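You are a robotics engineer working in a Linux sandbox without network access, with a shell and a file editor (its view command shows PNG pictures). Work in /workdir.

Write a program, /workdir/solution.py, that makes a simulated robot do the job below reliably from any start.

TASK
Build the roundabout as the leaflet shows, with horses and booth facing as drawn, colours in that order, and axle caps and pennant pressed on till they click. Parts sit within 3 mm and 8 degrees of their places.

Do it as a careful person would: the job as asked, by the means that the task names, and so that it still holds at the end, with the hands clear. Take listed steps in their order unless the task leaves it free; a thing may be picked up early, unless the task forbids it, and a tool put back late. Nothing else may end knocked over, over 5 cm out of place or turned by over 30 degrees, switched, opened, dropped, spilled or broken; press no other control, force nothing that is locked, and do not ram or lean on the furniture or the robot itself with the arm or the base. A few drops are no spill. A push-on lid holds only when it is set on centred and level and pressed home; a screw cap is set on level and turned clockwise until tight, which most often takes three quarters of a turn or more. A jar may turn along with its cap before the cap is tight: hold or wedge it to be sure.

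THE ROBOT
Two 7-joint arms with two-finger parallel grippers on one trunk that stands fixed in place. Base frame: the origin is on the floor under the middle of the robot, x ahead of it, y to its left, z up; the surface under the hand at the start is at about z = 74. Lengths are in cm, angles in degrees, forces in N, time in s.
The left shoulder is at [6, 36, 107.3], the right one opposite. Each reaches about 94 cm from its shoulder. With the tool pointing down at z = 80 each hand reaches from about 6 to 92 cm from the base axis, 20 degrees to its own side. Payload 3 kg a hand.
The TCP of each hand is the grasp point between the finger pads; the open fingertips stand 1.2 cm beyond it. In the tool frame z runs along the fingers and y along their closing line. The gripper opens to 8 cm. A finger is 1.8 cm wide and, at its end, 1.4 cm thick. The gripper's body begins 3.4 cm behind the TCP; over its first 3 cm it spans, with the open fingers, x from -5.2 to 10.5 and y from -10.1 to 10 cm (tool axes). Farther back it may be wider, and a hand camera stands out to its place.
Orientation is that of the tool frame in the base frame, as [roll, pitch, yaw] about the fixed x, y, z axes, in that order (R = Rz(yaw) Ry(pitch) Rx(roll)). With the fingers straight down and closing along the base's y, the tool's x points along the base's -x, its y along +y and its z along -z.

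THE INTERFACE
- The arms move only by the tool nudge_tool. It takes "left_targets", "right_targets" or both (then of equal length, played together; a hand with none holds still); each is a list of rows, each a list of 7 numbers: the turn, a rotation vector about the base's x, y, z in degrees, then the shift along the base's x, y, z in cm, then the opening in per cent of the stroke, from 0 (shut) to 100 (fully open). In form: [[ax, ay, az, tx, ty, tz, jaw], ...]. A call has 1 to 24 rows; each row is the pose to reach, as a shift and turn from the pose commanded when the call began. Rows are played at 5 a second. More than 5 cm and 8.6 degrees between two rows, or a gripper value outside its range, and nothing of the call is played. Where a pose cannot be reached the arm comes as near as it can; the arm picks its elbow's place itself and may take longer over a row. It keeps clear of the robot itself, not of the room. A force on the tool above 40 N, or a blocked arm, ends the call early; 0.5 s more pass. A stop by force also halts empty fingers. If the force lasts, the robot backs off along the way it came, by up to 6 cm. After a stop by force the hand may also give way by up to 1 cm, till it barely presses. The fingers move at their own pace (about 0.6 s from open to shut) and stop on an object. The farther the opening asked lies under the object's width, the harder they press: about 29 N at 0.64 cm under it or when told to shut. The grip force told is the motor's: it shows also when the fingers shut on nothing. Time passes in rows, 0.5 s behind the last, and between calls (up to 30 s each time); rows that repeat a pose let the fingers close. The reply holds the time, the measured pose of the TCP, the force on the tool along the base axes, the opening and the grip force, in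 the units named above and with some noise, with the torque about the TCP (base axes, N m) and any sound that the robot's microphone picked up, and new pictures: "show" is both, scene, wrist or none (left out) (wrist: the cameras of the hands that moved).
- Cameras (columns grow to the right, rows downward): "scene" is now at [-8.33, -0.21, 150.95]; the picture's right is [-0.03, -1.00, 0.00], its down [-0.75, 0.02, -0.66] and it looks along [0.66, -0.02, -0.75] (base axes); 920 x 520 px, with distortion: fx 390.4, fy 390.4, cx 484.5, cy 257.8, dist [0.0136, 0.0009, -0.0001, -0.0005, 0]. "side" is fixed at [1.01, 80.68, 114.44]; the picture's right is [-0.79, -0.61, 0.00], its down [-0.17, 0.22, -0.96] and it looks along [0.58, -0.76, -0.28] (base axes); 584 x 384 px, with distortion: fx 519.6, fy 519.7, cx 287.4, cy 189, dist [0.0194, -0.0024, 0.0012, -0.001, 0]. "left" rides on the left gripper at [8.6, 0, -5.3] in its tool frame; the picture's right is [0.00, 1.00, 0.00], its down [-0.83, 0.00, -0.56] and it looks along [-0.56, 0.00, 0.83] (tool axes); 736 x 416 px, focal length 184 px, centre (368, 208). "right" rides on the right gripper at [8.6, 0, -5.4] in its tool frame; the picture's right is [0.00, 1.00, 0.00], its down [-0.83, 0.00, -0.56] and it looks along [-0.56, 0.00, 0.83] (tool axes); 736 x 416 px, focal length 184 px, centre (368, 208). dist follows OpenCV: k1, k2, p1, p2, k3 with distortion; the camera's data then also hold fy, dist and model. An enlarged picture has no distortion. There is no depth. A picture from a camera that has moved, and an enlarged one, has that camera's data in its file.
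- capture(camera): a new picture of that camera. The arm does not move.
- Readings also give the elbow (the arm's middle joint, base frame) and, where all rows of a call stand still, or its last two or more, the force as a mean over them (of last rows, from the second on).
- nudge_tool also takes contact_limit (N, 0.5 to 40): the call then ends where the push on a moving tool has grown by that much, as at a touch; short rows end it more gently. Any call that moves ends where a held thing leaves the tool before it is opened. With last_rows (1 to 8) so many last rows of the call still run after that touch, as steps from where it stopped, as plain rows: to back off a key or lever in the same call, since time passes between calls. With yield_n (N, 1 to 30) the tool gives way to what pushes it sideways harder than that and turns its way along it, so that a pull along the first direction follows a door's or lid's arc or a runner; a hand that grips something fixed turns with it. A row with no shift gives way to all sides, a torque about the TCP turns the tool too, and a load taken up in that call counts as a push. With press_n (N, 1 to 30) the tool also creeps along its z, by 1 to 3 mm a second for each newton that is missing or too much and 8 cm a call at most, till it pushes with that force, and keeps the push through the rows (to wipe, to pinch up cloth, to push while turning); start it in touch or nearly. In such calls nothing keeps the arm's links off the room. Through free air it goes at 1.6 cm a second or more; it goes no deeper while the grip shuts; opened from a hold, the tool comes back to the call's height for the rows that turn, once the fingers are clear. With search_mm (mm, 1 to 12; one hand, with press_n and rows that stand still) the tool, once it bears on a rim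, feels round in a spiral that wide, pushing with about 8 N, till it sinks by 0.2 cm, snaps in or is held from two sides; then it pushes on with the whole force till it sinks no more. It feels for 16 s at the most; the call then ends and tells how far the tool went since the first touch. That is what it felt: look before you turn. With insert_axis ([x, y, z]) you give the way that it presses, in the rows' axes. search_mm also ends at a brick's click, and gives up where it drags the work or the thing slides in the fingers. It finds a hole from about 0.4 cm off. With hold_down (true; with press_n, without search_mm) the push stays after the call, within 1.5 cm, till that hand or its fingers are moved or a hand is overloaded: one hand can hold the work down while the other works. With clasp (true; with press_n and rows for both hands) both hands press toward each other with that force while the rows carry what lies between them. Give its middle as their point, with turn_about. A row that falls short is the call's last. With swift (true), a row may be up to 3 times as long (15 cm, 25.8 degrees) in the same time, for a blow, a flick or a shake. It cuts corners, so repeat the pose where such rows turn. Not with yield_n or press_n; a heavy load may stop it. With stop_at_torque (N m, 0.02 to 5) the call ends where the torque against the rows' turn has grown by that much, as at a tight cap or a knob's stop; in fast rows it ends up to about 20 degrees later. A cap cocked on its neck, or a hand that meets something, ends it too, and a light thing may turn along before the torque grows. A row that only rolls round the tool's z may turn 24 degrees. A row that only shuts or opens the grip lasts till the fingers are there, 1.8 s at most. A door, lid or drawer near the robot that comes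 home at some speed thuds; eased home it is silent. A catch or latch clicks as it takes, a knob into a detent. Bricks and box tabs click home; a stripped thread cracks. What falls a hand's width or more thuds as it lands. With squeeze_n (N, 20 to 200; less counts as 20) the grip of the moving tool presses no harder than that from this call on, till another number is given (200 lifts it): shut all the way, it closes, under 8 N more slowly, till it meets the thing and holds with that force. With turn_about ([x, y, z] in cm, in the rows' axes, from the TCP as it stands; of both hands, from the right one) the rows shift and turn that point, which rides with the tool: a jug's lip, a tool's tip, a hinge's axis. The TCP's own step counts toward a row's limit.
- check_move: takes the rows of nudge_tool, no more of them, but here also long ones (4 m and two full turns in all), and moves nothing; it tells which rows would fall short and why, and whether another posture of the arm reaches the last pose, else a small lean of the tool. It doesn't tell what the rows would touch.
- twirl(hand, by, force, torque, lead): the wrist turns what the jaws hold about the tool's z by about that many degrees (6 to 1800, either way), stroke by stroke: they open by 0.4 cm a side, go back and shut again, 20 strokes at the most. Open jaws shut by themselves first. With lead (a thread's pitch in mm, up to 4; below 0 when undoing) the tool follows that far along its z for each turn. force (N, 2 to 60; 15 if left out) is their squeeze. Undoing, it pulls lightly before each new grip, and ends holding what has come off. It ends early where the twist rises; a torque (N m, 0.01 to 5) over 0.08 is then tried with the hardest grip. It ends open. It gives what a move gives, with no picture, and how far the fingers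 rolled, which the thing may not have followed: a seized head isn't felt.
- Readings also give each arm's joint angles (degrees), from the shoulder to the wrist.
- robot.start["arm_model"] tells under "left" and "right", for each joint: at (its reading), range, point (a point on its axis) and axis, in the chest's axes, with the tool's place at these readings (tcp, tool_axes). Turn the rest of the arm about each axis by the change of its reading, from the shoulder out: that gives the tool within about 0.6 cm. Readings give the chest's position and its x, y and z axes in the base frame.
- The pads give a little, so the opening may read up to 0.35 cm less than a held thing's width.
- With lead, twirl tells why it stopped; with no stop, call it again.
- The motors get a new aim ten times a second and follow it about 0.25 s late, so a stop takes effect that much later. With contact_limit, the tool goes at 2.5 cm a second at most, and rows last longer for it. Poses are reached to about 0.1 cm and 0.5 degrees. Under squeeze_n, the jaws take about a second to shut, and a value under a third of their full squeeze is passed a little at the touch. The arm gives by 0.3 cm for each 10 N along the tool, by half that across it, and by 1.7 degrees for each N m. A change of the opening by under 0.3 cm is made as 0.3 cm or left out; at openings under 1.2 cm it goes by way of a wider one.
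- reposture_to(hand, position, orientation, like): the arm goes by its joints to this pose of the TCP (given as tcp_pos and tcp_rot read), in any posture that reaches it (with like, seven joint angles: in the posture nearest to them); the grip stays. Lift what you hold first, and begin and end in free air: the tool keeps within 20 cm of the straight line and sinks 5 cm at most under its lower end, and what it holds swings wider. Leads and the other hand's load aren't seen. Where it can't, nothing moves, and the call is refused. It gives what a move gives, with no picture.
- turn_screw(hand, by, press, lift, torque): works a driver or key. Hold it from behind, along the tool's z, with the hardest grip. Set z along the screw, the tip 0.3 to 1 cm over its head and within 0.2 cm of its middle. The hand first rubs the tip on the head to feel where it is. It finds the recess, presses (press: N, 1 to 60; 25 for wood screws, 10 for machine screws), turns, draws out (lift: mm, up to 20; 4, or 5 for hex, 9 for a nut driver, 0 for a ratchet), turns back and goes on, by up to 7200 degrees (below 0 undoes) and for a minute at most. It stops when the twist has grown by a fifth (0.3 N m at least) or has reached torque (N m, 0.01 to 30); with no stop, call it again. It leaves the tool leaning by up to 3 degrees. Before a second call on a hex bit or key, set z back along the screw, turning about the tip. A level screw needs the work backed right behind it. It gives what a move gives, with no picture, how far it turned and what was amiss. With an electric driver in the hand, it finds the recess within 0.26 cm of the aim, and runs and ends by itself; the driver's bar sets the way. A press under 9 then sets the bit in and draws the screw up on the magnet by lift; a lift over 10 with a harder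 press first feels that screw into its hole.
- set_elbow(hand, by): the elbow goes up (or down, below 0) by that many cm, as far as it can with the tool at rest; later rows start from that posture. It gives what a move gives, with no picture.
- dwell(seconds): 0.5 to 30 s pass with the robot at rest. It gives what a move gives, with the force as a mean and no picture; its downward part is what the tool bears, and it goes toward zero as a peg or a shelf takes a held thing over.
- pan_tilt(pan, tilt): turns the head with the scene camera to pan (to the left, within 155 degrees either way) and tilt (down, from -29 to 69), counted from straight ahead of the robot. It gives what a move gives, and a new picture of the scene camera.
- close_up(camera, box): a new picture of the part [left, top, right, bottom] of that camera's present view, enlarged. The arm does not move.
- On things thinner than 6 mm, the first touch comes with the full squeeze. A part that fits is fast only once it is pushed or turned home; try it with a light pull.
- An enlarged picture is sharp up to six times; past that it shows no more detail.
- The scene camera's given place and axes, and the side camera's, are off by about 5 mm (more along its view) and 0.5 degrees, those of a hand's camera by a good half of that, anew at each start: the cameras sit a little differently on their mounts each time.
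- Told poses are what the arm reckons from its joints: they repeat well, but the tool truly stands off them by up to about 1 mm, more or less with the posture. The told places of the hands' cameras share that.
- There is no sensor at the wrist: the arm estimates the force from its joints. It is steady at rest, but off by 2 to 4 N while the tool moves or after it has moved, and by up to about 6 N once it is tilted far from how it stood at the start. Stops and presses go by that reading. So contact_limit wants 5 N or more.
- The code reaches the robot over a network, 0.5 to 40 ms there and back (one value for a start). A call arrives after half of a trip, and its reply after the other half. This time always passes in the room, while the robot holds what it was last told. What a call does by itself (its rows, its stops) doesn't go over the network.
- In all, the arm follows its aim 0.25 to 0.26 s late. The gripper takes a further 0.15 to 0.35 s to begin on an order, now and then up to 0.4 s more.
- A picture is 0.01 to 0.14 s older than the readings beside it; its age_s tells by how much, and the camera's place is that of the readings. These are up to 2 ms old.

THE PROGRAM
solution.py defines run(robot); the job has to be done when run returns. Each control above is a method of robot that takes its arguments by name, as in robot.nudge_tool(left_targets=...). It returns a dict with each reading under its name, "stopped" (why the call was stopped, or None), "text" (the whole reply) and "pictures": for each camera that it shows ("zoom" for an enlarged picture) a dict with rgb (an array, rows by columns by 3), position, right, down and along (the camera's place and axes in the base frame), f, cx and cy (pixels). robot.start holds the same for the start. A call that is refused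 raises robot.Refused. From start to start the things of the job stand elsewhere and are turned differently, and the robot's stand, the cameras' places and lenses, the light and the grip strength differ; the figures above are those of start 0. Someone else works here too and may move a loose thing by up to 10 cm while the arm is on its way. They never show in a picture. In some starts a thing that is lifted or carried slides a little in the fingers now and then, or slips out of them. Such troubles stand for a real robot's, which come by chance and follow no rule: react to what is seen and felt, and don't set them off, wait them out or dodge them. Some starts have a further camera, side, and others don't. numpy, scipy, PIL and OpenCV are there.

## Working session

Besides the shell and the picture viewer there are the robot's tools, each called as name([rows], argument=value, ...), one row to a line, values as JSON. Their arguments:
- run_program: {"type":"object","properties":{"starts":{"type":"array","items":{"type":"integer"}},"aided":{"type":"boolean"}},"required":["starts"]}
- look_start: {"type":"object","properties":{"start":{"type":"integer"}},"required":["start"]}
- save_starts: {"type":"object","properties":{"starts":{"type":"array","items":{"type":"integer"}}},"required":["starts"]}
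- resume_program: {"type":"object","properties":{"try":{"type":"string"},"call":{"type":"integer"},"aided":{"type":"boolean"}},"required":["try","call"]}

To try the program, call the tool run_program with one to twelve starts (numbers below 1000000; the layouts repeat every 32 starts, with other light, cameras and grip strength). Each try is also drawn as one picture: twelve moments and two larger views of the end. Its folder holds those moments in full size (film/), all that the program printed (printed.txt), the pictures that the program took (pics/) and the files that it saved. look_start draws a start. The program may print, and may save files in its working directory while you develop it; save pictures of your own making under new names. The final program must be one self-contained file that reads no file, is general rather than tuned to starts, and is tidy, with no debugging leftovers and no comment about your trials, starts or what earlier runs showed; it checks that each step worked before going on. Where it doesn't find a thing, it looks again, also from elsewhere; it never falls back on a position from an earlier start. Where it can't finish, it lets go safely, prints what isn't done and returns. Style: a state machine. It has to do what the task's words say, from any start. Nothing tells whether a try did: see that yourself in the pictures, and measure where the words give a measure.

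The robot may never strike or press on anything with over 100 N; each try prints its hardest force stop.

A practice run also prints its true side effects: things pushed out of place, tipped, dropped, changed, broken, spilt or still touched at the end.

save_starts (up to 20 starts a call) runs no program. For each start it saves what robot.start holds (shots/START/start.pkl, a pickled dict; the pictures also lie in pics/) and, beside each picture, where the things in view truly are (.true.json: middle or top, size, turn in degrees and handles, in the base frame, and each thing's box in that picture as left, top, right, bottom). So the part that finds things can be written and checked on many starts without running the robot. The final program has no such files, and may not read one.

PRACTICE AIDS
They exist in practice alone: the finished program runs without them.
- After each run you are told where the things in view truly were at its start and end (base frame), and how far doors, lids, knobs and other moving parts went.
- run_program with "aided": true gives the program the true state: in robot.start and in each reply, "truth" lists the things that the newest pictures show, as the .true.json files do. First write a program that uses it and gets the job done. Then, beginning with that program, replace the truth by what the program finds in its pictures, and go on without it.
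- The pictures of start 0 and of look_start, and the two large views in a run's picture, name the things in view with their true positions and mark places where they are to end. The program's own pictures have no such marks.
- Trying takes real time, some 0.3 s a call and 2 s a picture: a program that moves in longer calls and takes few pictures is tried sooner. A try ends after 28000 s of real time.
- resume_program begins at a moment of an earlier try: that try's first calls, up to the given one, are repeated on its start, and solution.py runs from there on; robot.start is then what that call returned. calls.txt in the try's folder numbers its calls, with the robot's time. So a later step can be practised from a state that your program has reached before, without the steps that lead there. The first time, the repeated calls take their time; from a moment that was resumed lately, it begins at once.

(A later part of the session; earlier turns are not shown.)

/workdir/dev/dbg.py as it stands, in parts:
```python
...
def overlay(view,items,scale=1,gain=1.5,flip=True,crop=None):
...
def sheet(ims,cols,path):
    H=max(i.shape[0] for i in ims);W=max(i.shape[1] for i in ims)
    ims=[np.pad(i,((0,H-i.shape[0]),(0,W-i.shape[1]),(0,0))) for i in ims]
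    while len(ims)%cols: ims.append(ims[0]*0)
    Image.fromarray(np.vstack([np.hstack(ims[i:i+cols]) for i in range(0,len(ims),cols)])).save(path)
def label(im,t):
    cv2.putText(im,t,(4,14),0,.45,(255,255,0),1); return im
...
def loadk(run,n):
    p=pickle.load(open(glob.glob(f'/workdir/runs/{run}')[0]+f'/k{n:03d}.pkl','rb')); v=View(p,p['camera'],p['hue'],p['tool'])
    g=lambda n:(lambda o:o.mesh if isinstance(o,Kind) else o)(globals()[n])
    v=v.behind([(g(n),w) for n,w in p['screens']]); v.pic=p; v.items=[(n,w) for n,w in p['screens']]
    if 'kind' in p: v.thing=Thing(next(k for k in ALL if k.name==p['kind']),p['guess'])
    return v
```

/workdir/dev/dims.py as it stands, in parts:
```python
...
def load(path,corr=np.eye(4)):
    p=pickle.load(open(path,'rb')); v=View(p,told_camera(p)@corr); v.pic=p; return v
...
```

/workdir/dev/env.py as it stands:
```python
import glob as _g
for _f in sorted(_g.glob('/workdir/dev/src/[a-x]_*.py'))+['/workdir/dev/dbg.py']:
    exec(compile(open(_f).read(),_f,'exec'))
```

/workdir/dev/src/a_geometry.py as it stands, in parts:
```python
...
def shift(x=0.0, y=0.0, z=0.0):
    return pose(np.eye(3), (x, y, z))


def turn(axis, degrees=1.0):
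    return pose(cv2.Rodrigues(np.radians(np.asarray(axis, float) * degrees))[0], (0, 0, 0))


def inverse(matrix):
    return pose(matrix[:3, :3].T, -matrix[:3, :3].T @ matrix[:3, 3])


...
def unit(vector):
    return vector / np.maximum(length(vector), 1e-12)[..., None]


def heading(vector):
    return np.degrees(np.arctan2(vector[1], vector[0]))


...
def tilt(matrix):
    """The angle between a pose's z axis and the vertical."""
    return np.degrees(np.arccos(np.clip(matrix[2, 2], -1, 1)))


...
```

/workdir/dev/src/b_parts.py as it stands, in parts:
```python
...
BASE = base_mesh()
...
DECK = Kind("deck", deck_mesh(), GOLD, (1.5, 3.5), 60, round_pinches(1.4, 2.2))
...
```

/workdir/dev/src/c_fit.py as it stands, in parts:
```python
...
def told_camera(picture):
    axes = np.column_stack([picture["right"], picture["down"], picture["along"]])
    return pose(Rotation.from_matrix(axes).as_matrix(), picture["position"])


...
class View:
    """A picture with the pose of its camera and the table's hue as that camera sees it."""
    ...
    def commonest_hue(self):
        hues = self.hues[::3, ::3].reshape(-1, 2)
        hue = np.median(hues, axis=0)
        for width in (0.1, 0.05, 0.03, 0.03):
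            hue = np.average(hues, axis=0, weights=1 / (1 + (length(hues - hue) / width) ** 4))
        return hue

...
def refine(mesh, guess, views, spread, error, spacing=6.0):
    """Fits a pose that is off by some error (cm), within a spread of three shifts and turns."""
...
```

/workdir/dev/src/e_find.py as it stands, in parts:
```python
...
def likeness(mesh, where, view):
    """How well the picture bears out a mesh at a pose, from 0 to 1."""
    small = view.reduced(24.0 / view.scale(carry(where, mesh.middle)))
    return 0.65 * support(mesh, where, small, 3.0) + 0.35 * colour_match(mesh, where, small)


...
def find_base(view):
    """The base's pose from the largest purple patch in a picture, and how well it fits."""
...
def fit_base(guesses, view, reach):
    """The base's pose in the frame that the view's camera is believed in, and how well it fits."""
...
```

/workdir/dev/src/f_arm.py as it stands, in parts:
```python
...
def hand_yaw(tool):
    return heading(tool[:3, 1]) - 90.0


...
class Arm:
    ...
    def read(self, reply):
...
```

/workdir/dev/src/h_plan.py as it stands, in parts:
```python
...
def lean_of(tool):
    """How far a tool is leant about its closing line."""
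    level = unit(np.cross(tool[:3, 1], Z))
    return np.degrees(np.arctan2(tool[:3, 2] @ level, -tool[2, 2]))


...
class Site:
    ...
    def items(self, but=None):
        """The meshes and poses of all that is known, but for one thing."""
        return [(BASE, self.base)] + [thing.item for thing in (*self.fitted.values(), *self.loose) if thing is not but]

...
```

run_program(starts=[0,1,2,4], aided=true)

```text
start 0: the program ran to its end; ended at 55 s after 52 calls; force stops 0; side effects: none; picture: runs/021_start0/film.png
truly, at the start (base frame, cm): thrust collar middle [63.5, -6.7, 74.4], turned 61.0 degrees; large gear middle [44.8, 17.3, 75.2], turned 26.0 degrees; idler gear middle [43.0, -3.0, 74.5], turned -11.0 degrees; red crank wheel middle [53.0, -29.7, 75.5], turned 108.0 degrees; pay booth middle [42.5, -9.6, 76.1], turned 164.0 degrees; roundabout deck middle [63.5, 29.1, 75.0], turned -28.0 degrees; red horse middle [54.1, 9.0, 75.9], turned 98.0 degrees; teal horse middle [71.7, -27.3, 75.9], turned 158.0 degrees; yellow horse middle [75.5, -5.9, 75.9], turned -77.0 degrees; red horse middle [80.2, -7.5, 75.9], turned -162.0 degrees; teal horse middle [46.4, 7.1, 75.9], turned 178.0 degrees; yellow horse middle [65.7, -15.8, 75.9], turned -148.0 degrees; purple striped drum middle [50.5, -17.8, 75.1], turned 42.0 degrees; red striped drum middle [58.7, -12.6, 75.1], turned 60.0 degrees; striped canopy middle [82.7, -31.7, 75.3], turned -91.0 degrees; axle cap middle [71.7, -20.4, 74.5], turned 88.0 degrees
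truly, at the end (base frame, cm): thrust collar middle [63.5, -6.7, 74.4], turned 61.0 degrees; large gear middle [44.8, 17.3, 75.2], turned 26.0 degrees; idler gear middle [43.0, -3.0, 74.5], turned -11.0 degrees; red crank wheel middle [53.0, -29.7, 75.5], turned 108.0 degrees; pay booth middle [42.5, -9.6, 76.1], turned 164.0 degrees; roundabout deck middle [63.5, 29.1, 75.0], turned -28.0 degrees; red horse middle [54.1, 9.0, 75.9], turned 98.0 degrees; teal horse middle [71.7, -27.3, 75.9], turned 158.0 degrees; yellow horse middle [75.5, -5.9, 75.9], turned -77.0 degrees; red horse middle [80.2, -7.5, 75.9], turned -162.0 degrees; teal horse middle [46.4, 7.1, 75.9], turned 178.0 degrees; yellow horse middle [65.7, -15.8, 75.9], turned -148.0 degrees; purple striped drum middle [50.5, -17.8, 75.1], turned 42.0 degrees; red striped drum middle [58.7, -12.6, 75.1], turned 60.0 degrees; striped canopy middle [82.7, -31.7, 75.3], turned -91.0 degrees; axle cap middle [71.7, -20.4, 74.5], turned 88.0 degrees
Giving up: a hand camera doesn't find the base
Not fitted: pay booth, thrust collar, large gear, idler gear, crank wheel, axle cap, axle cap, deck, red horse, red horse, yellow horse, yellow horse, teal horse, teal horse, purple drum, red drum, canopy, pennant

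start 1: the program ran to its end; ended at 506 s after 380 calls; force stops 0; side effects: none; picture: runs/021_start1/film.png
truly, at the start (base frame, cm): thrust collar middle [49.9, 0.3, 74.4], turned -109.0 degrees; large gear middle [44.9, 26.5, 75.2], turned -1.0 degrees; idler gear middle [69.3, -35.2, 74.5], turned -159.0 degrees; red crank wheel middle [53.5, -7.1, 75.5], turned -95.0 degrees; pay booth middle [77.5, -20.4, 76.1], turned 174.0 degrees; roundabout deck middle [73.9, 29.0, 75.0], turned 104.0 degrees; red horse middle [68.8, -19.0, 75.9], turned 111.0 degrees; teal horse middle [47.3, 11.2, 75.9], turned -134.0 degrees; yellow horse middle [55.3, -0.5, 75.9], turned 94.0 degrees; red horse middle [48.2, -19.5, 75.9], turned 164.0 degrees; teal horse middle [53.9, -22.9, 75.9], turned 71.0 degrees; yellow horse middle [79.5, 12.0, 75.9], turned -126.0 degrees; purple striped drum middle [59.1, -28.1, 75.1], turned 56.0 degrees; red striped drum middle [46.7, -8.4, 75.1], turned 64.0 degrees; striped canopy middle [91.7, -29.5, 75.3], turned 70.0 degrees; axle cap middle [59.2, 22.0, 74.5], turned 103.0 degrees
truly, at the end (base frame, cm): thrust collar middle [64.7, 8.0, 76.4], turned -79.0 degrees; large gear middle [64.7, 8.0, 78.0], turned -150.0 degrees; idler gear middle [64.7, 2.5, 77.3], turned 1.0 degrees; red crank wheel middle [64.7, -0.6, 78.3], turned -90.0 degrees; pay booth middle [69.1, -0.2, 78.1], turned -90.0 degrees; roundabout deck middle [64.7, 8.1, 80.2], turned -150.0 degrees; red horse middle [69.3, 8.1, 81.3], turned 90.0 degrees; teal horse middle [47.3, 11.2, 75.9], turned -134.0 degrees; yellow horse middle [38.1, -8.9, 75.9], turned 60.0 degrees; red horse middle [49.1, -8.9, 75.6], turned 115.0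 degrees; teal horse middle [53.9, -22.9, 75.9], turned 71.0 degrees; yellow horse middle [79.5, 12.0, 75.9], turned -126.0 degrees; purple striped drum middle [59.1, -28.1, 75.1], turned 56.0 degrees; red striped drum middle [48.0, 22.0, 75.1], turned 175.0 degrees; striped canopy middle [91.7, -29.5, 75.3], turned 70.0 degrees; axle cap middle [64.7, 2.5, 78.5], turned 163.0 degrees
The red horse slipped out of the fingers.
Giving up: no hand can take the red horse
Not fitted: red horse, yellow horse, yellow horse, teal horse, teal horse, purple drum, red drum, canopy, pennant

start 2: the program ran to its end; ended at 665 s after 501 calls; force stops 0; side effects: none; picture: runs/021_start2/film.png
truly, at the start (base frame, cm): thrust collar middle [82.1, 9.2, 74.4], turned -109.0 degrees; large gear middle [61.9, 26.4, 75.2], turned -40.0 degrees; idler gear middle [48.1, -20.9, 74.5], turned -84.0 degrees; red crank wheel middle [69.1, -20.6, 75.5], turned -23.0 degrees; pay booth middle [76.9, -13.6, 76.1], turned 154.0 degrees; roundabout deck middle [77.3, 19.8, 75.0], turned 69.0 degrees; red horse middle [59.9, -11.0, 75.9], turned 25.0 degrees; teal horse middle [63.5, -26.0, 75.9], turned 175.0 degrees; yellow horse middle [92.8, -29.4, 75.9], turned 70.0 degrees; red horse middle [59.1, -35.6, 75.9], turned 171.0 degrees; teal horse middle [58.8, 7.4, 75.9], turned 107.0 degrees; yellow horse middle [58.1, 0.6, 75.9], turned -102.0 degrees; purple striped drum middle [80.8, -21.4, 75.1], turned 71.0 degrees; red striped drum middle [54.6, -18.5, 75.1], turned 79.0 degrees; striped canopy middle [75.8, -38.1, 75.3], turned -71.0 degrees; axle cap middle [63.7, 14.1, 74.5], turned -35.0 degrees
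truly, at the end (base frame, cm): thrust collar middle [69.7, 3.0, 76.4], turned 175.0 degrees; large gear middle [69.7, 3.0, 78.0], turned 150.0 degrees; idler gear middle [69.7, -2.5, 77.3], turned -90.0 degrees; red crank wheel middle [69.7, -5.6, 78.3], turned -91.0 degrees; pay booth middle [74.1, -5.3, 78.1], turned -90.0 degrees; roundabout deck middle [69.7, 3.0, 80.2], turned 30.0 degrees; red horse middle [65.2, 3.0, 81.3], turned -90.0 degrees; teal horse middle [44.0, -23.0, 75.9], turned -150.0 degrees; yellow horse middle [92.8, -29.4, 75.9], turned 70.0 degrees; red horse middle [74.4, 3.1, 81.3], turned 89.0 degrees; teal horse middle [58.8, 7.4, 75.9], turned 107.0 degrees; yellow horse middle [72.1, -1.0, 81.3], turned 30.0 degrees; purple striped drum middle [46.0, -11.9, 75.1], turned -150.0 degrees; red striped drum middle [54.6, -18.5, 75.1], turned 79.0 degrees; striped canopy middle [47.0, 1.0, 75.3], turned -60.0 degrees; axle cap middle [69.7, -5.6, 78.5], turned -21.0 degrees
Giving up: no hand can take the yellow horse
Not fitted: yellow horse, teal horse, teal horse, purple drum, red drum, canopy, pennant

start 4: the program ran to its end; ended at 782 s after 555 calls; force stops 0; side effects: none; picture: runs/021_start4/film.png
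truly, at the start (base frame, cm): thrust collar middle [47.2, 17.6, 74.4], turned -161.0 degrees; large gear middle [53.2, 28.2, 75.2], turned 19.0 degrees; idler gear middle [74.9, -19.7, 74.5], turned 168.0 degrees; red crank wheel middle [51.6, -14.4, 75.5], turned -128.0 degrees; pay booth middle [57.4, -14.2, 76.1], turned 83.0 degrees; roundabout deck middle [74.2, 30.4, 75.0], turned -70.0 degrees; red horse middle [51.5, -8.5, 75.9], turned -158.0 degrees; teal horse middle [74.2, -4.2, 75.9], turned 155.0 degrees; yellow horse middle [79.6, 1.8, 75.9], turned 82.0 degrees; red horse middle [52.9, 10.0, 75.9], turned 125.0 degrees; teal horse middle [46.5, 0.4, 75.9], turned -149.0 degrees; yellow horse middle [74.6, 1.3, 75.9], turned 1.0 degrees; purple striped drum middle [66.9, -14.4, 75.1], turned 73.0 degrees; red striped drum middle [75.9, -12.1, 75.1], turned -97.0 degrees; striped canopy middle [74.2, -35.1, 75.3], turned -179.0 degrees; axle cap middle [55.1, 18.8, 74.5], turned 75.0 degrees
truly, at the end (base frame, cm): thrust collar middle [64.7, 8.0, 76.4], turned -26.0 degrees; large gear middle [64.7, 8.0, 78.0], turned 150.0 degrees; idler gear middle [64.7, 2.5, 77.3], turned 179.0 degrees; red crank wheel middle [64.7, -0.6, 78.3], turned -90.0 degrees; pay booth middle [69.1, -0.3, 78.1], turned -90.0 degrees; roundabout deck middle [64.7, 8.0, 80.2], turned -90.0 degrees; red horse middle [69.3, 8.1, 81.3], turned 90.0 degrees; teal horse middle [62.5, 4.0, 81.3], turned -30.0 degrees; yellow horse middle [62.4, 12.0, 81.3], turned -150.0 degrees; red horse middle [60.2, 7.9, 81.3], turned -90.0 degrees; teal horse middle [66.9, 12.0, 81.3], turned 150.0 degrees; yellow horse middle [67.1, 4.0, 81.3], turned 31.0 degrees; purple striped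 drum middle [64.7, 8.0, 82.3], turned 90.0 degrees; red striped drum middle [64.7, 8.0, 84.5], turned -90.0 degrees; striped canopy middle [64.7, 8.0, 86.9], turned -135.0 degrees; axle cap middle [64.7, -0.6, 78.5], turned -15.0 degrees
Giving up: no hand can take the pennant
Not fitted: pennant
```

```bash
cd /workdir/dev; python brief.py '021*' '022*' '023*' '024*' | cut -c1-200 | head -150
```

```text
== 021_start0
  [24] calibrate->CALIBRATE [(array([ 8.44, -0.03, -5.35]), array([0., 0., 0.])), (array([ 8.63, -0.02, -5.39]), array([0., 0., 0.]))] (1.6s)
  [37] calibrate->CALIBRATE [(array([ 8.44, -0.03, -5.35]), array([0., 0., 0.])), (array([ 8.63, -0.02, -5.39]), array([0., 0., 0.]))] (1.2s)
  [50] calibrate->RETREAT [(array([ 8.44, -0.03, -5.35]), array([0., 0., 0.])), (array([ 8.63, -0.02, -5.39]), array([0., 0., 0.]))] (1.4s)
  elbow-wall 15.39 cpu 7.82281378
  snaps 0
== 021_start1
[39] >> pay booth right seat c0.0 w2.0 pick [ 77.45 -20.53 76.31] y165 l-10 place [69.04 -0.34 78.31] y90 l-10 (0.2s)
   #2 relocate pay booth 0.86 moved [ 0.13 0.15 -0. 0. 0. 8.83] at [ 77.54 -20.37 74. ] yaw -6.1 tilt 0.0 UNFACED
   #3 relocate pay booth 0.89 moved [ -0.04 -0.04 -0. 0. 0. 179.9 ] at [ 77.5 -20.41 73.99] yaw 173.8 tilt 0.0
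  [49] approach->CHOOSE (0.8s)
[122] >> idler gear right seat c1.8 w1.3 pick [ 69.19 -35.16 75.73] y156 l-10 place [64.61 2.52 78.53] y-45 l-10 (0.3s)
   #21 refit idler gear 0.50 moved [-0.06 0.08 0.03 -0.9 -0.9 -0.28] at [64.56 2.61 79.37] yaw 179.6 tilt 1.3
   call 145: stop 4 (right hand): the force on the tool changed by as muc {} [([64.72, 2.5, 78.88], [0.6, -0.8, -0.2])]
[150] >> crank wheel right seat c1.4 w3.6 pick [53.4 -7.01 75.42] y36 l0 place [64.61 -0.58 78.36] y45 l0 (0.5s)
   call 171: stop 6 (right hand): the force on the tool changed by as muc {} [([64.63, -0.62, 80.11], [0.8, -0.7, -0.7])]
  [172] lower->CARRY open 3.46 F [ 0. -0.3 -0.8] off [-0.08 -0.02 2.36] (0.0s)
[182] >> axle cap left seat c1.1 w1.3 pick [59.28 21.98 75.4 ] y-120 l0 place [64.67 2.44 79.32] y-75 l0 (0.8s)
   call 205: stop 10 (left hand): the force on the tool changed by as muc {} [([64.69, 2.53, 79.62], [0.2, -1.0, 3.3])]
[210] >> axle cap right seat c2.0 w1.3 pick [ 64.64 -28.3 75.63] y-90 l-29 place [64.65 -0.56 79.55] y-90 l-29 (0.3s)
   call 230: stop 10 (right hand): the force on the tool changed by as mu {} [([64.72, -0.64, 79.63], [-0.6, 0.0, 0.2])]
[235] >> deck left seat c0.4 w2.2 pick [73.93 28.68 75.83] y-92 l-38 place [64.82 8.1 81.03] y15 l-38 (0.7s)
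   call 256: stop 3 (left hand): force {} [([64.84, 8.09, 89.33], [1.6, 2.0, -0.1])]
[284] >> red horse right seat c0.8 w1.05 pick [ 48.06 -19.37 76.8 ] y163 l-46 place [60. 7.99 82.27] y-90 l-46 (0.2s)
   call 297: stopped (right hand): the held thing left the tool; the commanded pose {'heard': 'thud', 'stopped (right hand)': 'the held thing left the tool; the commanded pose is now the measured one'
  [302] carry->SEARCH (0.2s)
   TRUTH call 303: red horse at [49.1 -8.9 75.6] unknown
   #58 detect 1/1 [('red horse', 0.57, [49.5, -8.9], 95)]
  [311] choose->CHOOSE (1.3s)
  [311] choose->APPROACH red drum right table c7.0 w2.4 pick [46.64 -8.33 75.91] y-12 l-10 place [44.01 0.96 75.95] y105 l-10 (0.6s)
  [332] choose->CHOOSE (1.6s)
  [332] choose->APPROACH yellow horse right table c6.0 w1.05 pick [55.26 -0.62 76.86] y96 l-10 place [37.93 -9.13 76.9 ] y60 l-10 (0.6s)
   call 349: stop 7 (right hand): the force on the tool changed by as muc {} [([37.91, -9.14, 76.83], [0.9, -0.3, -0.4])]
  [354] choose->CHOOSE (1.7s)
  [354] choose->APPROACH red drum left table c6.0 w2.4 pick [43.95 0.99 75.91] y0 l-10 place [44. 1.04 75.95] y-90 l-10 (0.7s)
   call 373: stop 5 (left hand): force {} [([47.88, 21.97, 76.92], [0.0, 1.7, 1.4])]
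  [378] choose->RETREAT (1.7s)
  elbow-wall 12.499999999999993 cpu 60.604050374
  snaps 2
== 021_start2
   #1 detect 18/18 [('pennant', 0.74, [81.7, -2.3], 90)]
  [39] rehearse->CHOOSE ['yellow horse', 'pennant'] (11.0s)
  [39] choose->CHOOSE (0.1s)
  [39] choose->APPROACH pennant left table c8.6 w1.4 pick [80.47 -1.65 75.67] y-44 l20 place [49.4 14.12 75.71] y166 l20 (0.2s)
[63] >> pay booth right seat c0.0 w2.0 pick [ 76.89 -13.55 76.31] y-25 l-10 place [74.07 -5.32 78.31] y90 l-10 (0.2s)
  [75] approach->CHOOSE (0.8s)
[126] >> large gear left seat c2.0 w1.8 pick [61.85 26.18 76.39] y-85 l-46 place [69.57 2.84 79.19] y-135 l-46 (0.8s)
   call 147: stop 3 (left hand): force {} [([69.65, 3.23, 79.17], [-1.6, -0.3, -1.0])]
[177] >> crank wheel right seat c1.4 w3.6 pick [ 69.13 -20.57 75.42] y114 l0 place [69.68 -5.57 78.36] y45 l0 (0.5s)
   call 196: stop 8 (right hand): the force on the tool changed by as muc {} [([69.65, -5.59, 79.89], [1.7, 2.0, -1.1])]
  [197] lower->CARRY open 3.43 F [ 1.3 2.2 -1. ] off [-0.11 -0.09 2.39] (0.0s)
   call 202: stop 8 (right hand): the force on the tool changed by as muc {} [([69.53, -5.78, 80.14], [0.7, 1.0, -0.7])]
  [203] lower->CARRY open 3.43 F [ 0.1 0. -1.3] off [-0.05 -0.06 2.36] (0.0s)
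   call 209: stop 7 (right hand): the force on the tool changed by as muc {} [([69.62, -5.75, 80.15], [0.7, 1.1, -0.2])]
  [210] lower->CARRY open 3.43 F [ 0.8 0.4 -1.5] off [-0. 0. 2.39] (0.0s)
   call 216: stop 7 (right hand): the force on the tool changed by as muc {} [([69.47, -5.69, 80.13], [0.6, 1.3, -0.3])]
  [217] lower->CARRY open 3.43 F [ 0.6 1.3 -0.9] off [ 0. -0.06 2.37] (0.0s)
[279] >> deck left seat c0.4 w2.2 pick [77.1 19.72 75.84] y-141 l-38 place [69.81 3.21 81.03] y60 l-38 (0.8s)
   #60 seat [ 0.02 -0. 0. -0. -0. 0.08] 0.47
[325] >> red horse right seat c0.4 w1.05 pick [ 59.95 -10.99 76.83] y24 l-38 place [65.09 2.93 82.25] y-90 l-38 (0.2s)
   call 346: stop 8 (right hand): the force on the tool changed by as muc {} [([65.19, 2.97, 82.81], [1.0, 2.3, 1.6])]
  [347] lower->CARRY open 0.97 F [ 1.8 1.2 -1.3] off [-0.02 -0.02 1.18] (0.0s)
   call 352: stop 7 (right hand): the force on the tool changed by as muc {} [([65.13, 3.05, 82.8], [1.7, 1.1, 0.1])]
  [353] lower->CARRY open 0.97 F [ 1.9 2.3 -1. ] off [-0.02 -0.02 1.19] (0.0s)
   call 359: stop 7 (right hand): the force on the tool changed by as muc {} [([65.3, 3.03, 82.82], [0.2, 1.9, 0.8])]
  [360] lower->CARRY open 0.97 F [ 1.3 1. -0.1] off [ 0.01 -0.03 1.12] (0.0s)
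   call 366: stop 8 (right hand): the force on the tool changed by as muc {} [([65.0, 3.04, 82.8], [1.6, 0.8, 0.9])]
  [367] lower->CARRY open 0.97 F [ 2. 1.5 -1.4] off [-0.03 -0.01 1.12] (0.0s)
   call 373: stop 7 (right hand): the force on the tool changed by as muc {} [([65.18, 3.2, 82.81], [1.7, 0.1, 1.0])]
  [374] lower->CARRY open 0.97 F [ 0.7 0.9 -0.1] off [-0.05 -0.02 1.13] (0.0s)
  [384] choose->APPROACH yellow horse left table c6.4 w1.05 pick [58.08 0.7 76.86] y-103 l-10 place [48.07 3.13 76.9 ] y-120 l-10 (1.7s)
   call 403: stop 8 (left hand): force {} [([48.02, 3.04, 76.87], [0.0, -2.2, -0.1])]
[408] >> yellow horse left seat c0.4 w1.05 pick [48.08 3.11 76.83] y60 l-38 place [71.75 -1.1 82.27] y-150 l-38 (0.8s)
  [431] choose->CHOOSE (0.7s)
  [431] choose->APPROACH purple drum right table c6.0 w2.4 pick [ 80.86 -21.38 75.91] y164 l-10 place [ 45.98 -11.96 75.95] y-60 l-10 (0.5s)
  [456] choose->CHOOSE (0.7s)
  [456] choose->APPROACH canopy right table c7.0 w1.8 pick [ 75.87 -38.02 77.17] y79 l-10 place [47. 0.98 77.21] y90 l-10 (0.4s)
  [478] choose->CHOOSE (0.7s)
  [478] choose->APPROACH teal horse right table c6.0 w1.05 pick [ 63.64 -26.01 76.86] y-5 l-10 place [ 44.05 -22.97 76.9 ] y30 l-10 (0.7s)
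  [499] choose->RETREAT (0.7s)
  elbow-wall 18.720000000000006 cpu 76.587316706
  snaps 2
== 021_start4
   #1 detect 18/18 [('pennant', 0.71, [87.9, -20.9], 90)]
[37] >> pay booth right seat c0.0 w2.8 pick [ 57.48 -14.22 76.31] y173 l-10 place [69.05 -0.28 78.31] y0 l-10 (0.2s)
  [47] approach->CHOOSE (0.8s)
  [288] choose->APPROACH yellow horse left table c6.5 w1.05 pick [74.48 1.33 76.85] y-180 l0 place [47.91 13.95 76.89] y-150 l0 (2.2s)
   call 308: stop 8 (left hand): force {} [([47.8, 13.83, 76.81], [1.4, 1.9, 3.4])]
  [335] choose->APPROACH yellow horse left table c10.5 w3.35 pick [79.58 1.79 77.06] y172 l-20 place [48.02 14.03 77.11] y60 l-20 (1.1s)
   call 342: {'the left forearm leant on something, up to 7 N': ''} [([79.56, 1.74, 77.19], [1.6, -0.9, 4.1])]
   call 343: {'the left forearm leant on something, up to 7 N': ''} [([79.57, 1.72, 77.21], [2.6, -1.0, 6.9])]
   call 353: stop 8 (left hand): force {} [([47.97, 14.02, 77.23], [0.3, 1.5, 4.8])]
  [406] choose->APPROACH teal horse right table c6.5 w1.05 pick [74.36 -4.2 76.86] y-24 l-10 place [ 48.03 -14.05 76.9 ] y-60 l-10 (1.3s)
[453] >> purple drum right seat c0.5 w2.4 pick [ 66.94 -14.59 75.88] y-89 l-38 place [64.75 7.79 83.08] y-75 l-38 (1.2s)
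   call 472: stop 17 (right hand): the force on the tool changed by as mu {} [([64.76, 7.84, 83.09], [2.0, -1.6, 0.4])]
[477] >> red drum right seat c0.3 w2.4 pick [ 76.01 -12.17 75.9 ] y-68 l-29 place [64.75 7.9 85.3 ] y-60 l-29 (1.0s)
   call 496: stop 12 (right hand): the force on the tool changed by as mu {} [([64.79, 7.92, 85.34], [0.2, -1.6, -1.4])]
  [524] choose->APPROACH pennant right table c10.4 w1.4 pick [ 86.72 -21.61 75.56] y-170 l-20 place [ 49.19 -14.68 75.6 ] y-50 l-20 (1.3s)
   call 532: stop 6 (right hand): the force on the tool changed by as muc {} [([86.71, -21.56, 75.46], [-2.0, -1.4, 3.0])]
  [548] choose->APPROACH pennant right table c12.2 w1.4 pick [ 49.14 -13.71 75.84] y160 l-46 place [48.38 -0.98 75.6 ] y111 l31 (0.9s)
  [553] approach->CHOOSE (1.3s)
  [553] choose->CHOOSE (1.1s)
  [553] choose->CHOOSE (1.1s)
  [553] choose->CHOOSE (1.1s)
  [553] choose->RETREAT (1.1s)
  elbow-wall 12.11 cpu 88.397291004
  snaps 2
```

```bash
cd /workdir/dev; ls /workdir/runs/021_start0/pics | head -40 | tr '\n' ' '; cat > t26.py <<'E'
from env import *
d='/workdir/runs/021_start0/pics/'
fs=sorted(glob.glob(d+'*_zoom.png')+glob.glob(d+'*_left.png'))
ims=[cv2.resize(np.array(Image.open(f).convert('RGB')),(490,277)) for f in fs[7:13]]
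sheet(ims,3,'s1.png')
E
python t26.py
```

```text
000_left.json 000_left.png 000_right.json 000_right.png 000_scene.json 000_scene.png 000_side.json 000_side.png 006_scene.json 006_scene.png 007_zoom.json 007_zoom.png 008_zoom.json 008_zoom.png 009_zoom.json 009_zoom.png 010_zoom.json 010_zoom.png 011_zoom.json 011_zoom.png 012_zoom.json 012_zoom.png 016_left.json 016_left.png 017_zoom.json 017_zoom.png 020_zoom.json 020_zoom.png 024_zoom.json 024_zoom.png 027_zoom.json 027_zoom.png 031_left.json 031_left.png 032_zoom.json 032_zoom.png 035_zoom.json 035_zoom.png 039_zoom.json 039_zoom.png 
```

View /workdir/dev/s1.png

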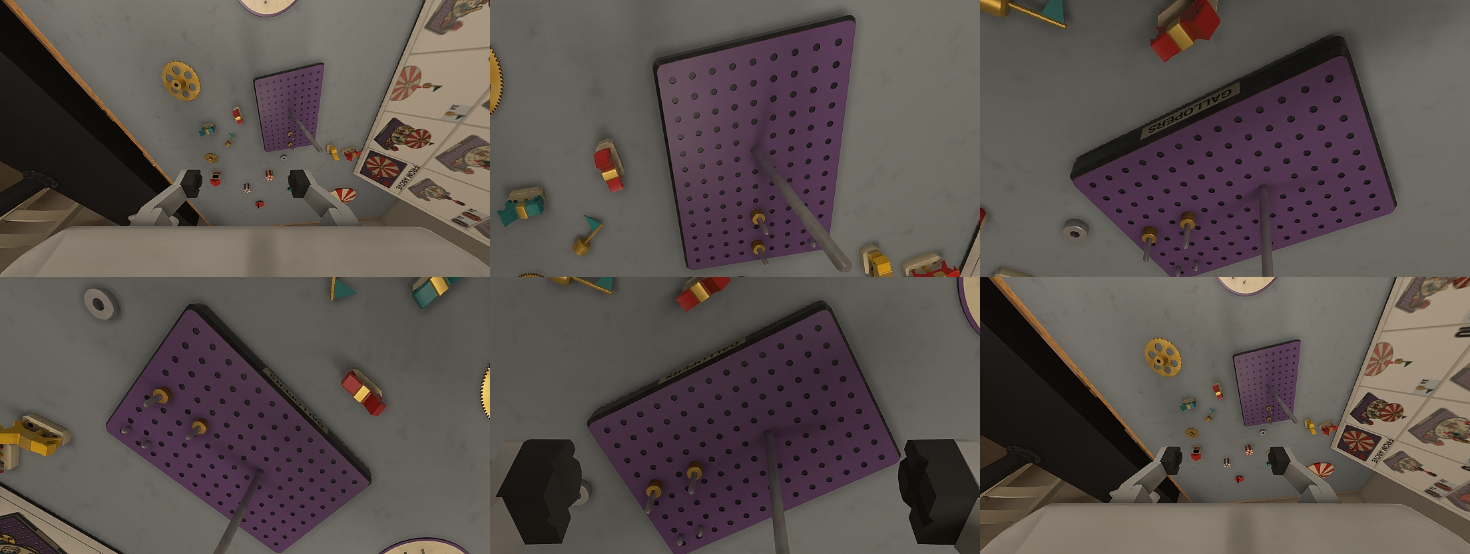

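```bash
cd /workdir/dev; cat > t26.py <<'E'
from env import *
d='/workdir/runs/021_start0/pics/'
def L(n,hue=None):
    p=json.load(open(d+n+'.json')); p['rgb']=np.array(Image.open(d+n+'.png').convert('RGB')); v=View(p,told_camera(p),hue); return v
hue=L('016_left').commonest_hue(); print(hue, L('017_zoom').commonest_hue())
ims=[]
for n in('017','020','024','027'):
    v=L(n+'_zoom',hue); b,s=find_base(v); print(b[:3,3],heading(b[:,0]),s); ims.append(overlay(v,[(BASE,b)]))
    g=shift(64.7,8,76)@turn(Z,-90); b,s=fit_base([g],v,2.5);  print('  ',b[:3,3],heading(b[:,0]),s)
sheet(ims,2,'s1.png')
E
python t26.py
```

```text
[ 0.063 -0.086] [ 0.023 -0.058]
[64.868  6.79  75.27 ] 90.21280933344177 0.6808459727765745
   [64.863  7.645 75.248] -89.70284532777657 0.9453405675566358
[64.274  7.79  75.302] -89.86317746255835 0.5878003289841349
   [65.453  7.796 75.354] -89.78366855182692 0.9573956996100126
[63.676  8.338 75.311] -89.75452816146087 0.5191680648688465
   [63.676  8.339 75.311] -89.7544840535425 0.5195475244699271
[64.947  8.079 75.114] -89.7641262544472 0.9604735062525979
   [64.948  8.078 75.114] -89.76435568806949 0.96046256051668
```

```bash
cd /workdir/dev; grep -n "calibrate\|refit crank\|refit red horse\|seat \[" /workdir/runs/021_start2/log.txt | sed -n '1p;6,14p;22,34p' | cut -c1-190
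```

```text
3:[39] calibrate->REHEARSE [(array([ 8.78,  0.15, -5.42]), array([0.  , 0.01, 0.01])), (array([ 8.65, -0.14, -5.4 ]), array([-0.  , -0.01,  0.06]))] (16.0s)
59:   #29 refit crank wheel 0.88 moved [-0.02  0.12 -0.07 -0.38 -0.02 -0.06] at [ 69.12 -20.46  75.89] yaw -23.1 tilt 0.4 
60:   #30 refit crank wheel 0.85 moved [ 0.01  0.   -0.01 -0.07 -0.12 -0.09] at [69.71 -5.61 79.28] yaw -89.8 tilt 0.2 
61:   #31 seat [ 0.03 -0.07 -0.01  0.01  0.02 -0.01] 0.89
64:   #32 refit crank wheel 0.87 moved [ 0.    0.01 -0.01  0.04 -0.04  0.38] at [69.6  -5.71 79.32] yaw -89.4 tilt 0.2 
65:   #33 refit crank wheel 0.86 moved [ 0.01  0.01 -0.01  0.02 -0.04  0.17] at [69.6  -5.7  79.31] yaw -89.3 tilt 0.2 
66:   #34 seat [-0.04  0.02 -0.   -0.01  0.03 -0.03] 0.87
69:   #35 refit crank wheel 0.87 moved [ 0.   -0.01  0.   -0.04 -0.07 -0.18] at [69.61 -5.68 79.3 ] yaw -90.3 tilt 0.4 
70:   #36 refit crank wheel 0.87 moved [-0.   -0.    0.    0.   -0.01 -0.15] at [69.6  -5.69 79.31] yaw -90.5 tilt 0.3 
71:   #37 seat [ 0.01 -0.02 -0.02 -0.02  0.02 -0.01] 0.88
92:   #50 seat [-0.02  0.04  0.01 -0.05 -0.15  0.09] 0.90
103:   #55 seat [ 0.01 -0.03 -0.01 -0.04 -0.1  -0.06] 0.90
114:   #60 seat [ 0.02 -0.    0.   -0.   -0.    0.08] 0.47
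121:   #63 refit red horse 0.77 moved [-0.04 -0.    0.03  0.14  0.11 -0.05] at [ 59.07 -35.67  76.05] yaw 171.1 tilt 0.2 
122:   #64 refit red horse 0.69 moved [ 0.01 -0.01 -0.    0.02 -0.06 -0.06] at [74.32  3.05 80.63] yaw 89.9 tilt 0.2 
123:   #65 seat [-0.05 -0.03  0.03 -0.11 -0.18  0.22] 0.81
130:   #68 refit red horse 0.84 moved [-0.02 -0.02  0.06  0.1  -0.04  0.18] at [ 59.76 -11.    76.  ] yaw 25.6 tilt 0.4 
131:   #69 refit red horse 0.80 moved [-0.01 -0.13 -0.04 -1.65  0.   -0.19] at [65.12  2.83 80.64] yaw -90.1 tilt 1.9 
132:   #70 seat [ 0.01  0.02  0.03  0.02  0.28 -0.15] 0.78
133:   #71 refit red horse 0.79 moved [-0.01 -0.03 -0.01 -0.58  0.16 -0.09] at [65.05  3.03 80.66] yaw -90.2 tilt 0.7 
134:   #72 seat [-0.02 -0.    0.    0.03  0.22  0.  ] 0.78
137:   #73 refit red horse 0.79 moved [-0.01 -0.   -0.   -0.01  0.09 -0.08] at [65.07  3.   80.67] yaw -89.8 tilt 0.5 
138:   #74 refit red horse 0.78 moved [-0.    0.   -0.   -0.    0.05 -0.03] at [65.06  3.   80.67] yaw -89.8 tilt 0.5 
```

```bash
cd /workdir/dev; cat > ov.py <<'E'
from env import *
# python ov.py RUN crop n...   enlarged overlays of kept views
run,crop=sys.argv[1],int(sys.argv[2]); ims=[]
for n in sys.argv[3:]:
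    v=loadk(run,int(n)); p=v.pic
    if 'kind' in p: mesh=v.thing.kind.mesh
    else: mesh=DECK.mesh if p['found'][2,3]>78 else BASE
    print(n,p.get('kind'),(inverse(v.tool)@p['found'])[:3,3],f'lean {lean_of(v.tool):.0f} yaw {hand_yaw(v.tool):.0f}')
    ims.append(label(overlay(v,[(mesh,p['found'])],2,1.3,crop=crop),n))
sheet(ims,max(1,780//crop),'s1.png')
E
python ov.py '021_start2' 380 33 34 73 74
```

```text
33 crank wheel [-0.161 -0.026  1.497] lean 0 yaw 46
34 None [-6.37   6.019  4.867] lean 0 yaw 46
73 red horse [-1.816 -0.031  2.209] lean -40 yaw -90
74 red horse [-1.817 -0.034  2.21 ] lean -40 yaw -90
```

View /workdir/dev/s1.png

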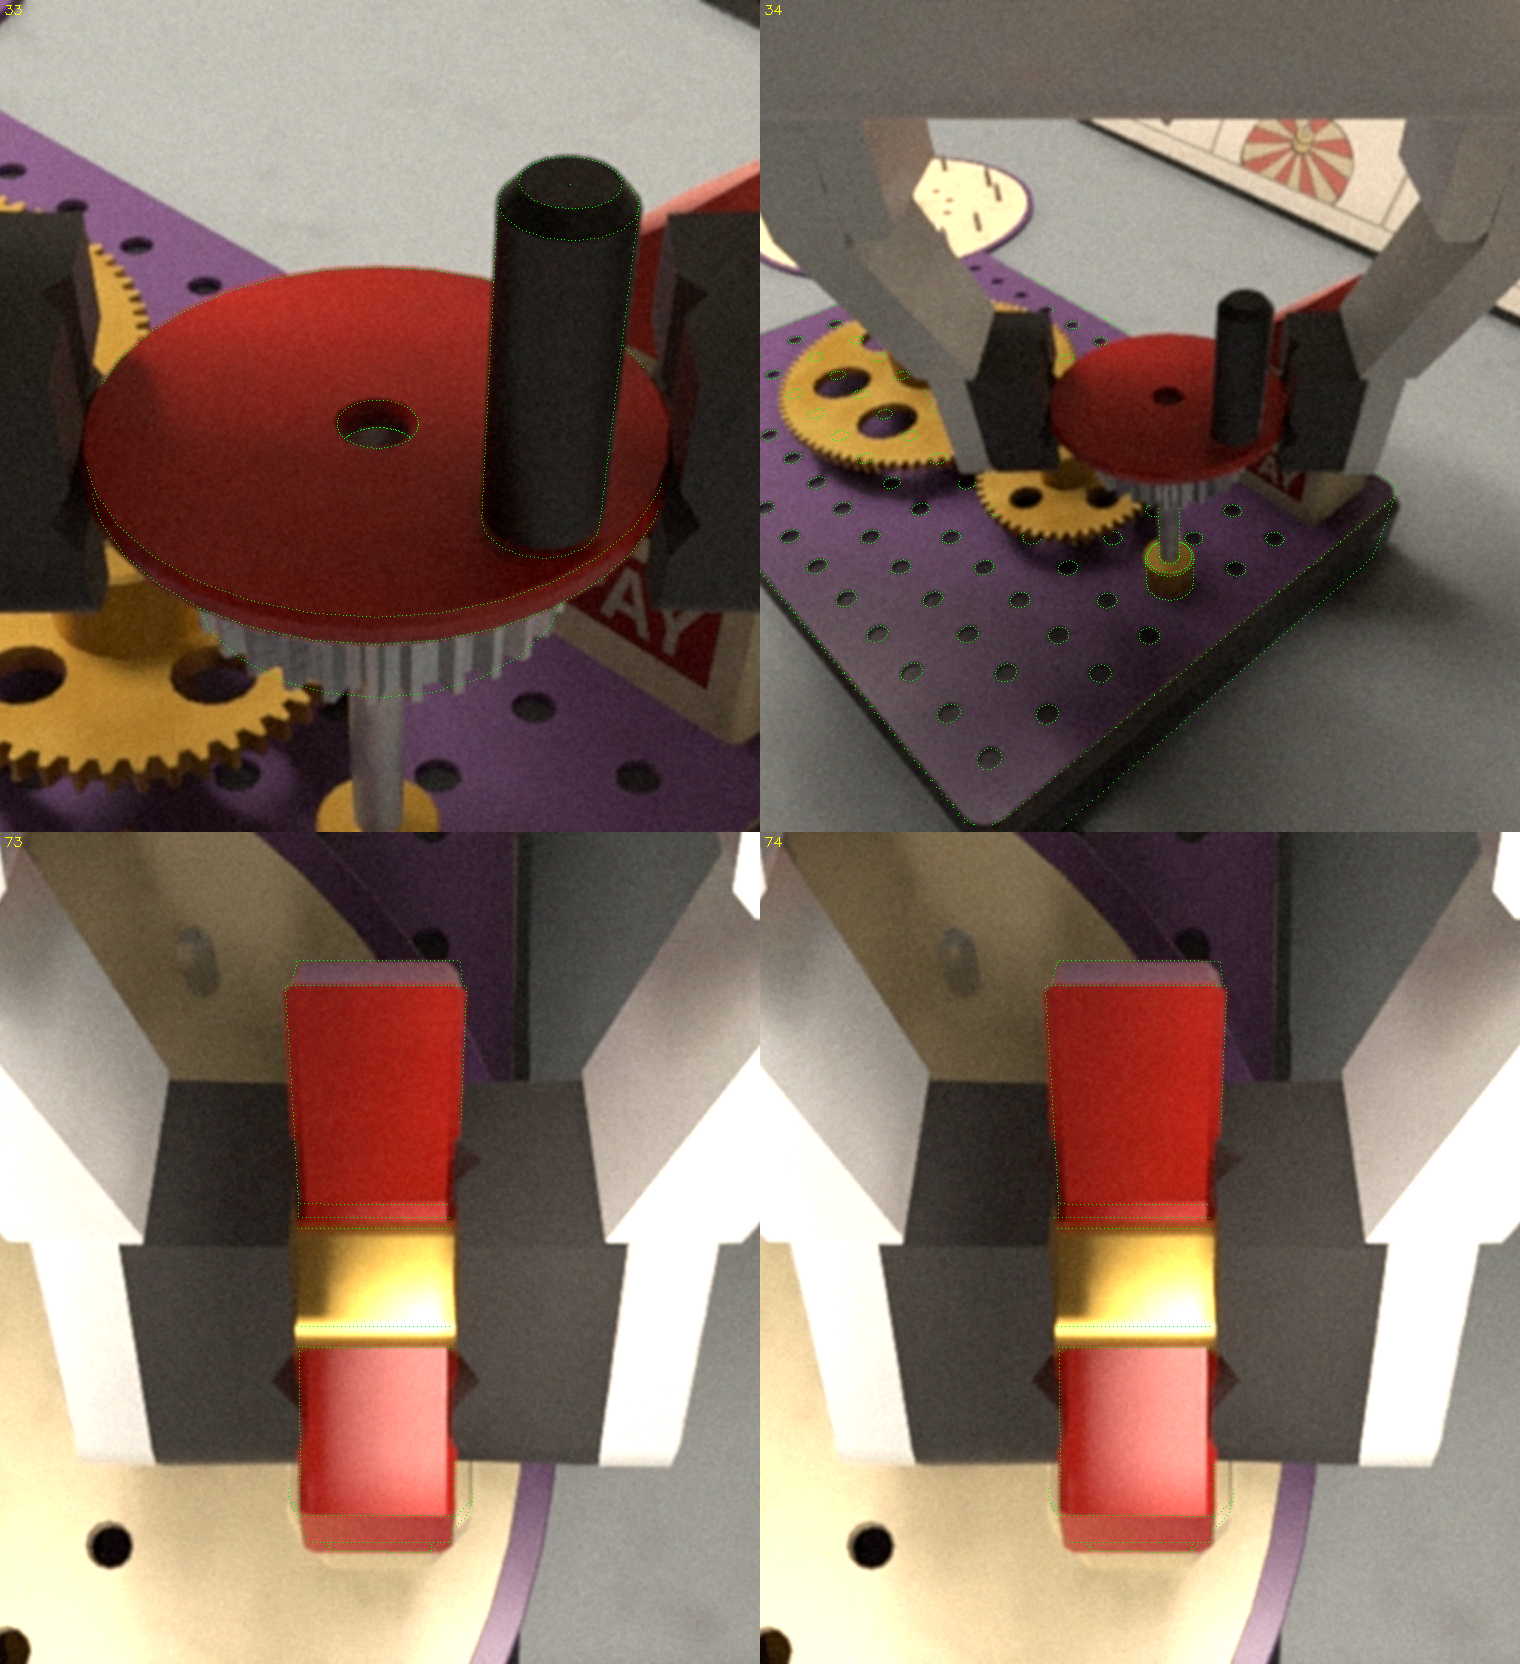

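```bash
cd /workdir/dev; cat > t27.py <<'E'
from env import *
import re
out=collections.defaultdict(list)
for run in sorted(sum((glob.glob(f'/workdir/runs/{p}') for p in sys.argv[1:]),[])):
    L=open(run+'/log.txt').read().split('\n')
    for i,l in enumerate(L):
        m=re.match(r'\s+#(\d+) refit',l)
        if m and 'grasp->CARRY' in L[i-1]:
            v=loadk(run[14:],int(m[1])); t=v.thing; mesh=t.kind.mesh
            if tilt(t.pose)>10: continue
            r=refine(mesh,t.pose,[v],(.3,.3,.3,0,0,1),.15); ray=unit(t.middle-v.camera[:3,3]); d=(r-t.pose)[:3,3]
            up=np.cross(v.camera[:3,0],ray)
            out[t.kind.name.split()[-1] if 'gear' not in t.kind.name else t.kind.name].append((lean_of(v.tool),d@ray,d@up,d@v.camera[:3,0],likeness(mesh,r,v)))
for k,a in out.items():
    a=np.array(a); print(f'{k:11s} n{len(a)} along {a[:,1].mean():+.2f}±{a[:,1].std():.2f} up {a[:,2].mean():+.2f}±{a[:,2].std():.2f} side {a[:,3].mean():+.2f}±{a[:,3].std():.2f} score {a[:,4].mean():.2f} min {a[:,4].min():.2f}',' '.join(f'{x[0]:.0f}:{x[1]:+.2f}' for x in sorted(map(tuple,a))[:12]))
E
python t27.py '020*' '021*'; cat dims.py
```

```text
booth       n4 along -0.02±0.02 up +0.01±0.01 side -0.02±0.02 score 0.88 min 0.85 -10:-0.03 -10:+0.01 -10:-0.04 -10:-0.02
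collar      n4 along +0.09±0.20 up -0.01±0.01 side +0.00±0.02 score 0.85 min 0.84 -46:+0.37 -46:-0.11 -46:+0.19 -38:-0.08
large gear  n4 along +0.03±0.02 up -0.01±0.02 side -0.00±0.02 score 0.80 min 0.76 -46:+0.05 -46:+0.05 -46:+0.01 -46:+0.01
idler gear  n4 along -0.01±0.02 up +0.01±0.01 side -0.01±0.03 score 0.78 min 0.76 -10:-0.03 -10:-0.01 -10:-0.00 -0:+0.01
wheel       n4 along +0.15±0.06 up +0.00±0.01 side -0.03±0.03 score 0.85 min 0.80 -10:+0.11 -0:+0.07 -0:+0.20 10:+0.21
cap         n8 along +0.07±0.10 up -0.01±0.02 side -0.01±0.01 score 0.87 min 0.80 -29:-0.08 -29:-0.05 -29:-0.04 -0:+0.15 0:+0.10 0:+0.16 0:+0.13 0:+0.20
deck        n4 along -0.04±0.02 up -0.01±0.01 side -0.00±0.02 score 0.81 min 0.75 -38:-0.03 -38:-0.07 -38:-0.02 -38:-0.03
horse       n25 along -0.06±0.04 up -0.01±0.03 side -0.02±0.03 score 0.85 min 0.77 -46:-0.07 -38:-0.07 -38:-0.04 -38:+0.01 -38:-0.08 -38:-0.05 -38:-0.05 -38:-0.10 -38:-0.04 -38:-0.10 -38:-0.06 -38:-0.10
drum        n8 along +0.02±0.02 up -0.01±0.02 side -0.02±0.01 score 0.87 min 0.84 -38:+0.01 -38:+0.01 -38:-0.01 -29:+0.03 -29:+0.05 -10:+0.05 -10:+0.02 -10:+0.00
canopy      n3 along +0.00±0.01 up -0.00±0.01 side -0.03±0.01 score 0.88 min 0.86 -10:+0.00 -10:+0.01 -10:-0.01
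pennant     n1 along +0.06±0.00 up -0.02±0.00 side +0.05±0.00 score 0.84 min 0.84 -0:+0.06
from env import *
def load(path,corr=np.eye(4)):
    p=pickle.load(open(path,'rb')); v=View(p,told_camera(p)@corr); v.pic=p; return v
def fitdims(build,dims,tracks,spread,reaches,dspread=0.1,x0=None,fixed=(),spacing=5):
    """tracks: (view, place(x))"""
    names=[k for k in dims if k not in fixed]; d=dict(dims); d0=dict(dims)
    spread=np.asarray(spread,float); x=np.zeros(len(spread)) if x0 is None else np.array(x0,float); free=np.flatnonzero(spread>0)
    for reach in reaches:
        m=build(**d); ms=[build(**{**d,k:d[k]+1e-3}) for k in names]
        lines=[find_edges(contour(m,pl(x),v,spacing),v,reach) for v,pl in tracks]
        def miss(m,x):
            return np.concatenate([((v.pixels(carry(pl(x),m.starts[l.edge]+(m.ends[l.edge]-m.starts[l.edge])*l.fraction[:,None]))-l.pixels)*l.across).sum(1)-l.offset for (v,pl),l in zip(tracks,lines)])
        r=miss(m,x)
        J=np.column_stack([(miss(m,x+p)-r)*1e3 for p in np.diag(spread*1e-3)[free]]+[(miss(mm,x)-r)*1e3*dspread for mm in ms])
        tr=np.concatenate([l.weight*l.strength for l in lines])*0.3
        cur=np.concatenate([x[free]/spread[free],[(d[k]-d0[k])/dspread for k in names]]); st=np.zeros(J.shape[1])
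        for sc in np.geomspace(reach,max(reach/4,.7),6):
            w=tr/(1+((r+J@st)/sc)**2)**2
            H=(J.T*w)@J+np.eye(len(st)); st=np.linalg.solve(H,-(J.T*w)@r-cur)
        x[free]+=st[:len(free)]*spread[free]
        for k,s in zip(names,st[len(free):]): d[k]+=s*dspread
    sd=np.sqrt(np.diag(np.linalg.inv(H)))[len(free):]*dspread
    print(', '.join(f'{k}={d[k]:.3f}(±{s:.3f})' for k,s in zip(names,sd)),' rms',np.sqrt((w*r*r).sum()/w.sum()).round(2))
    return d,x
```

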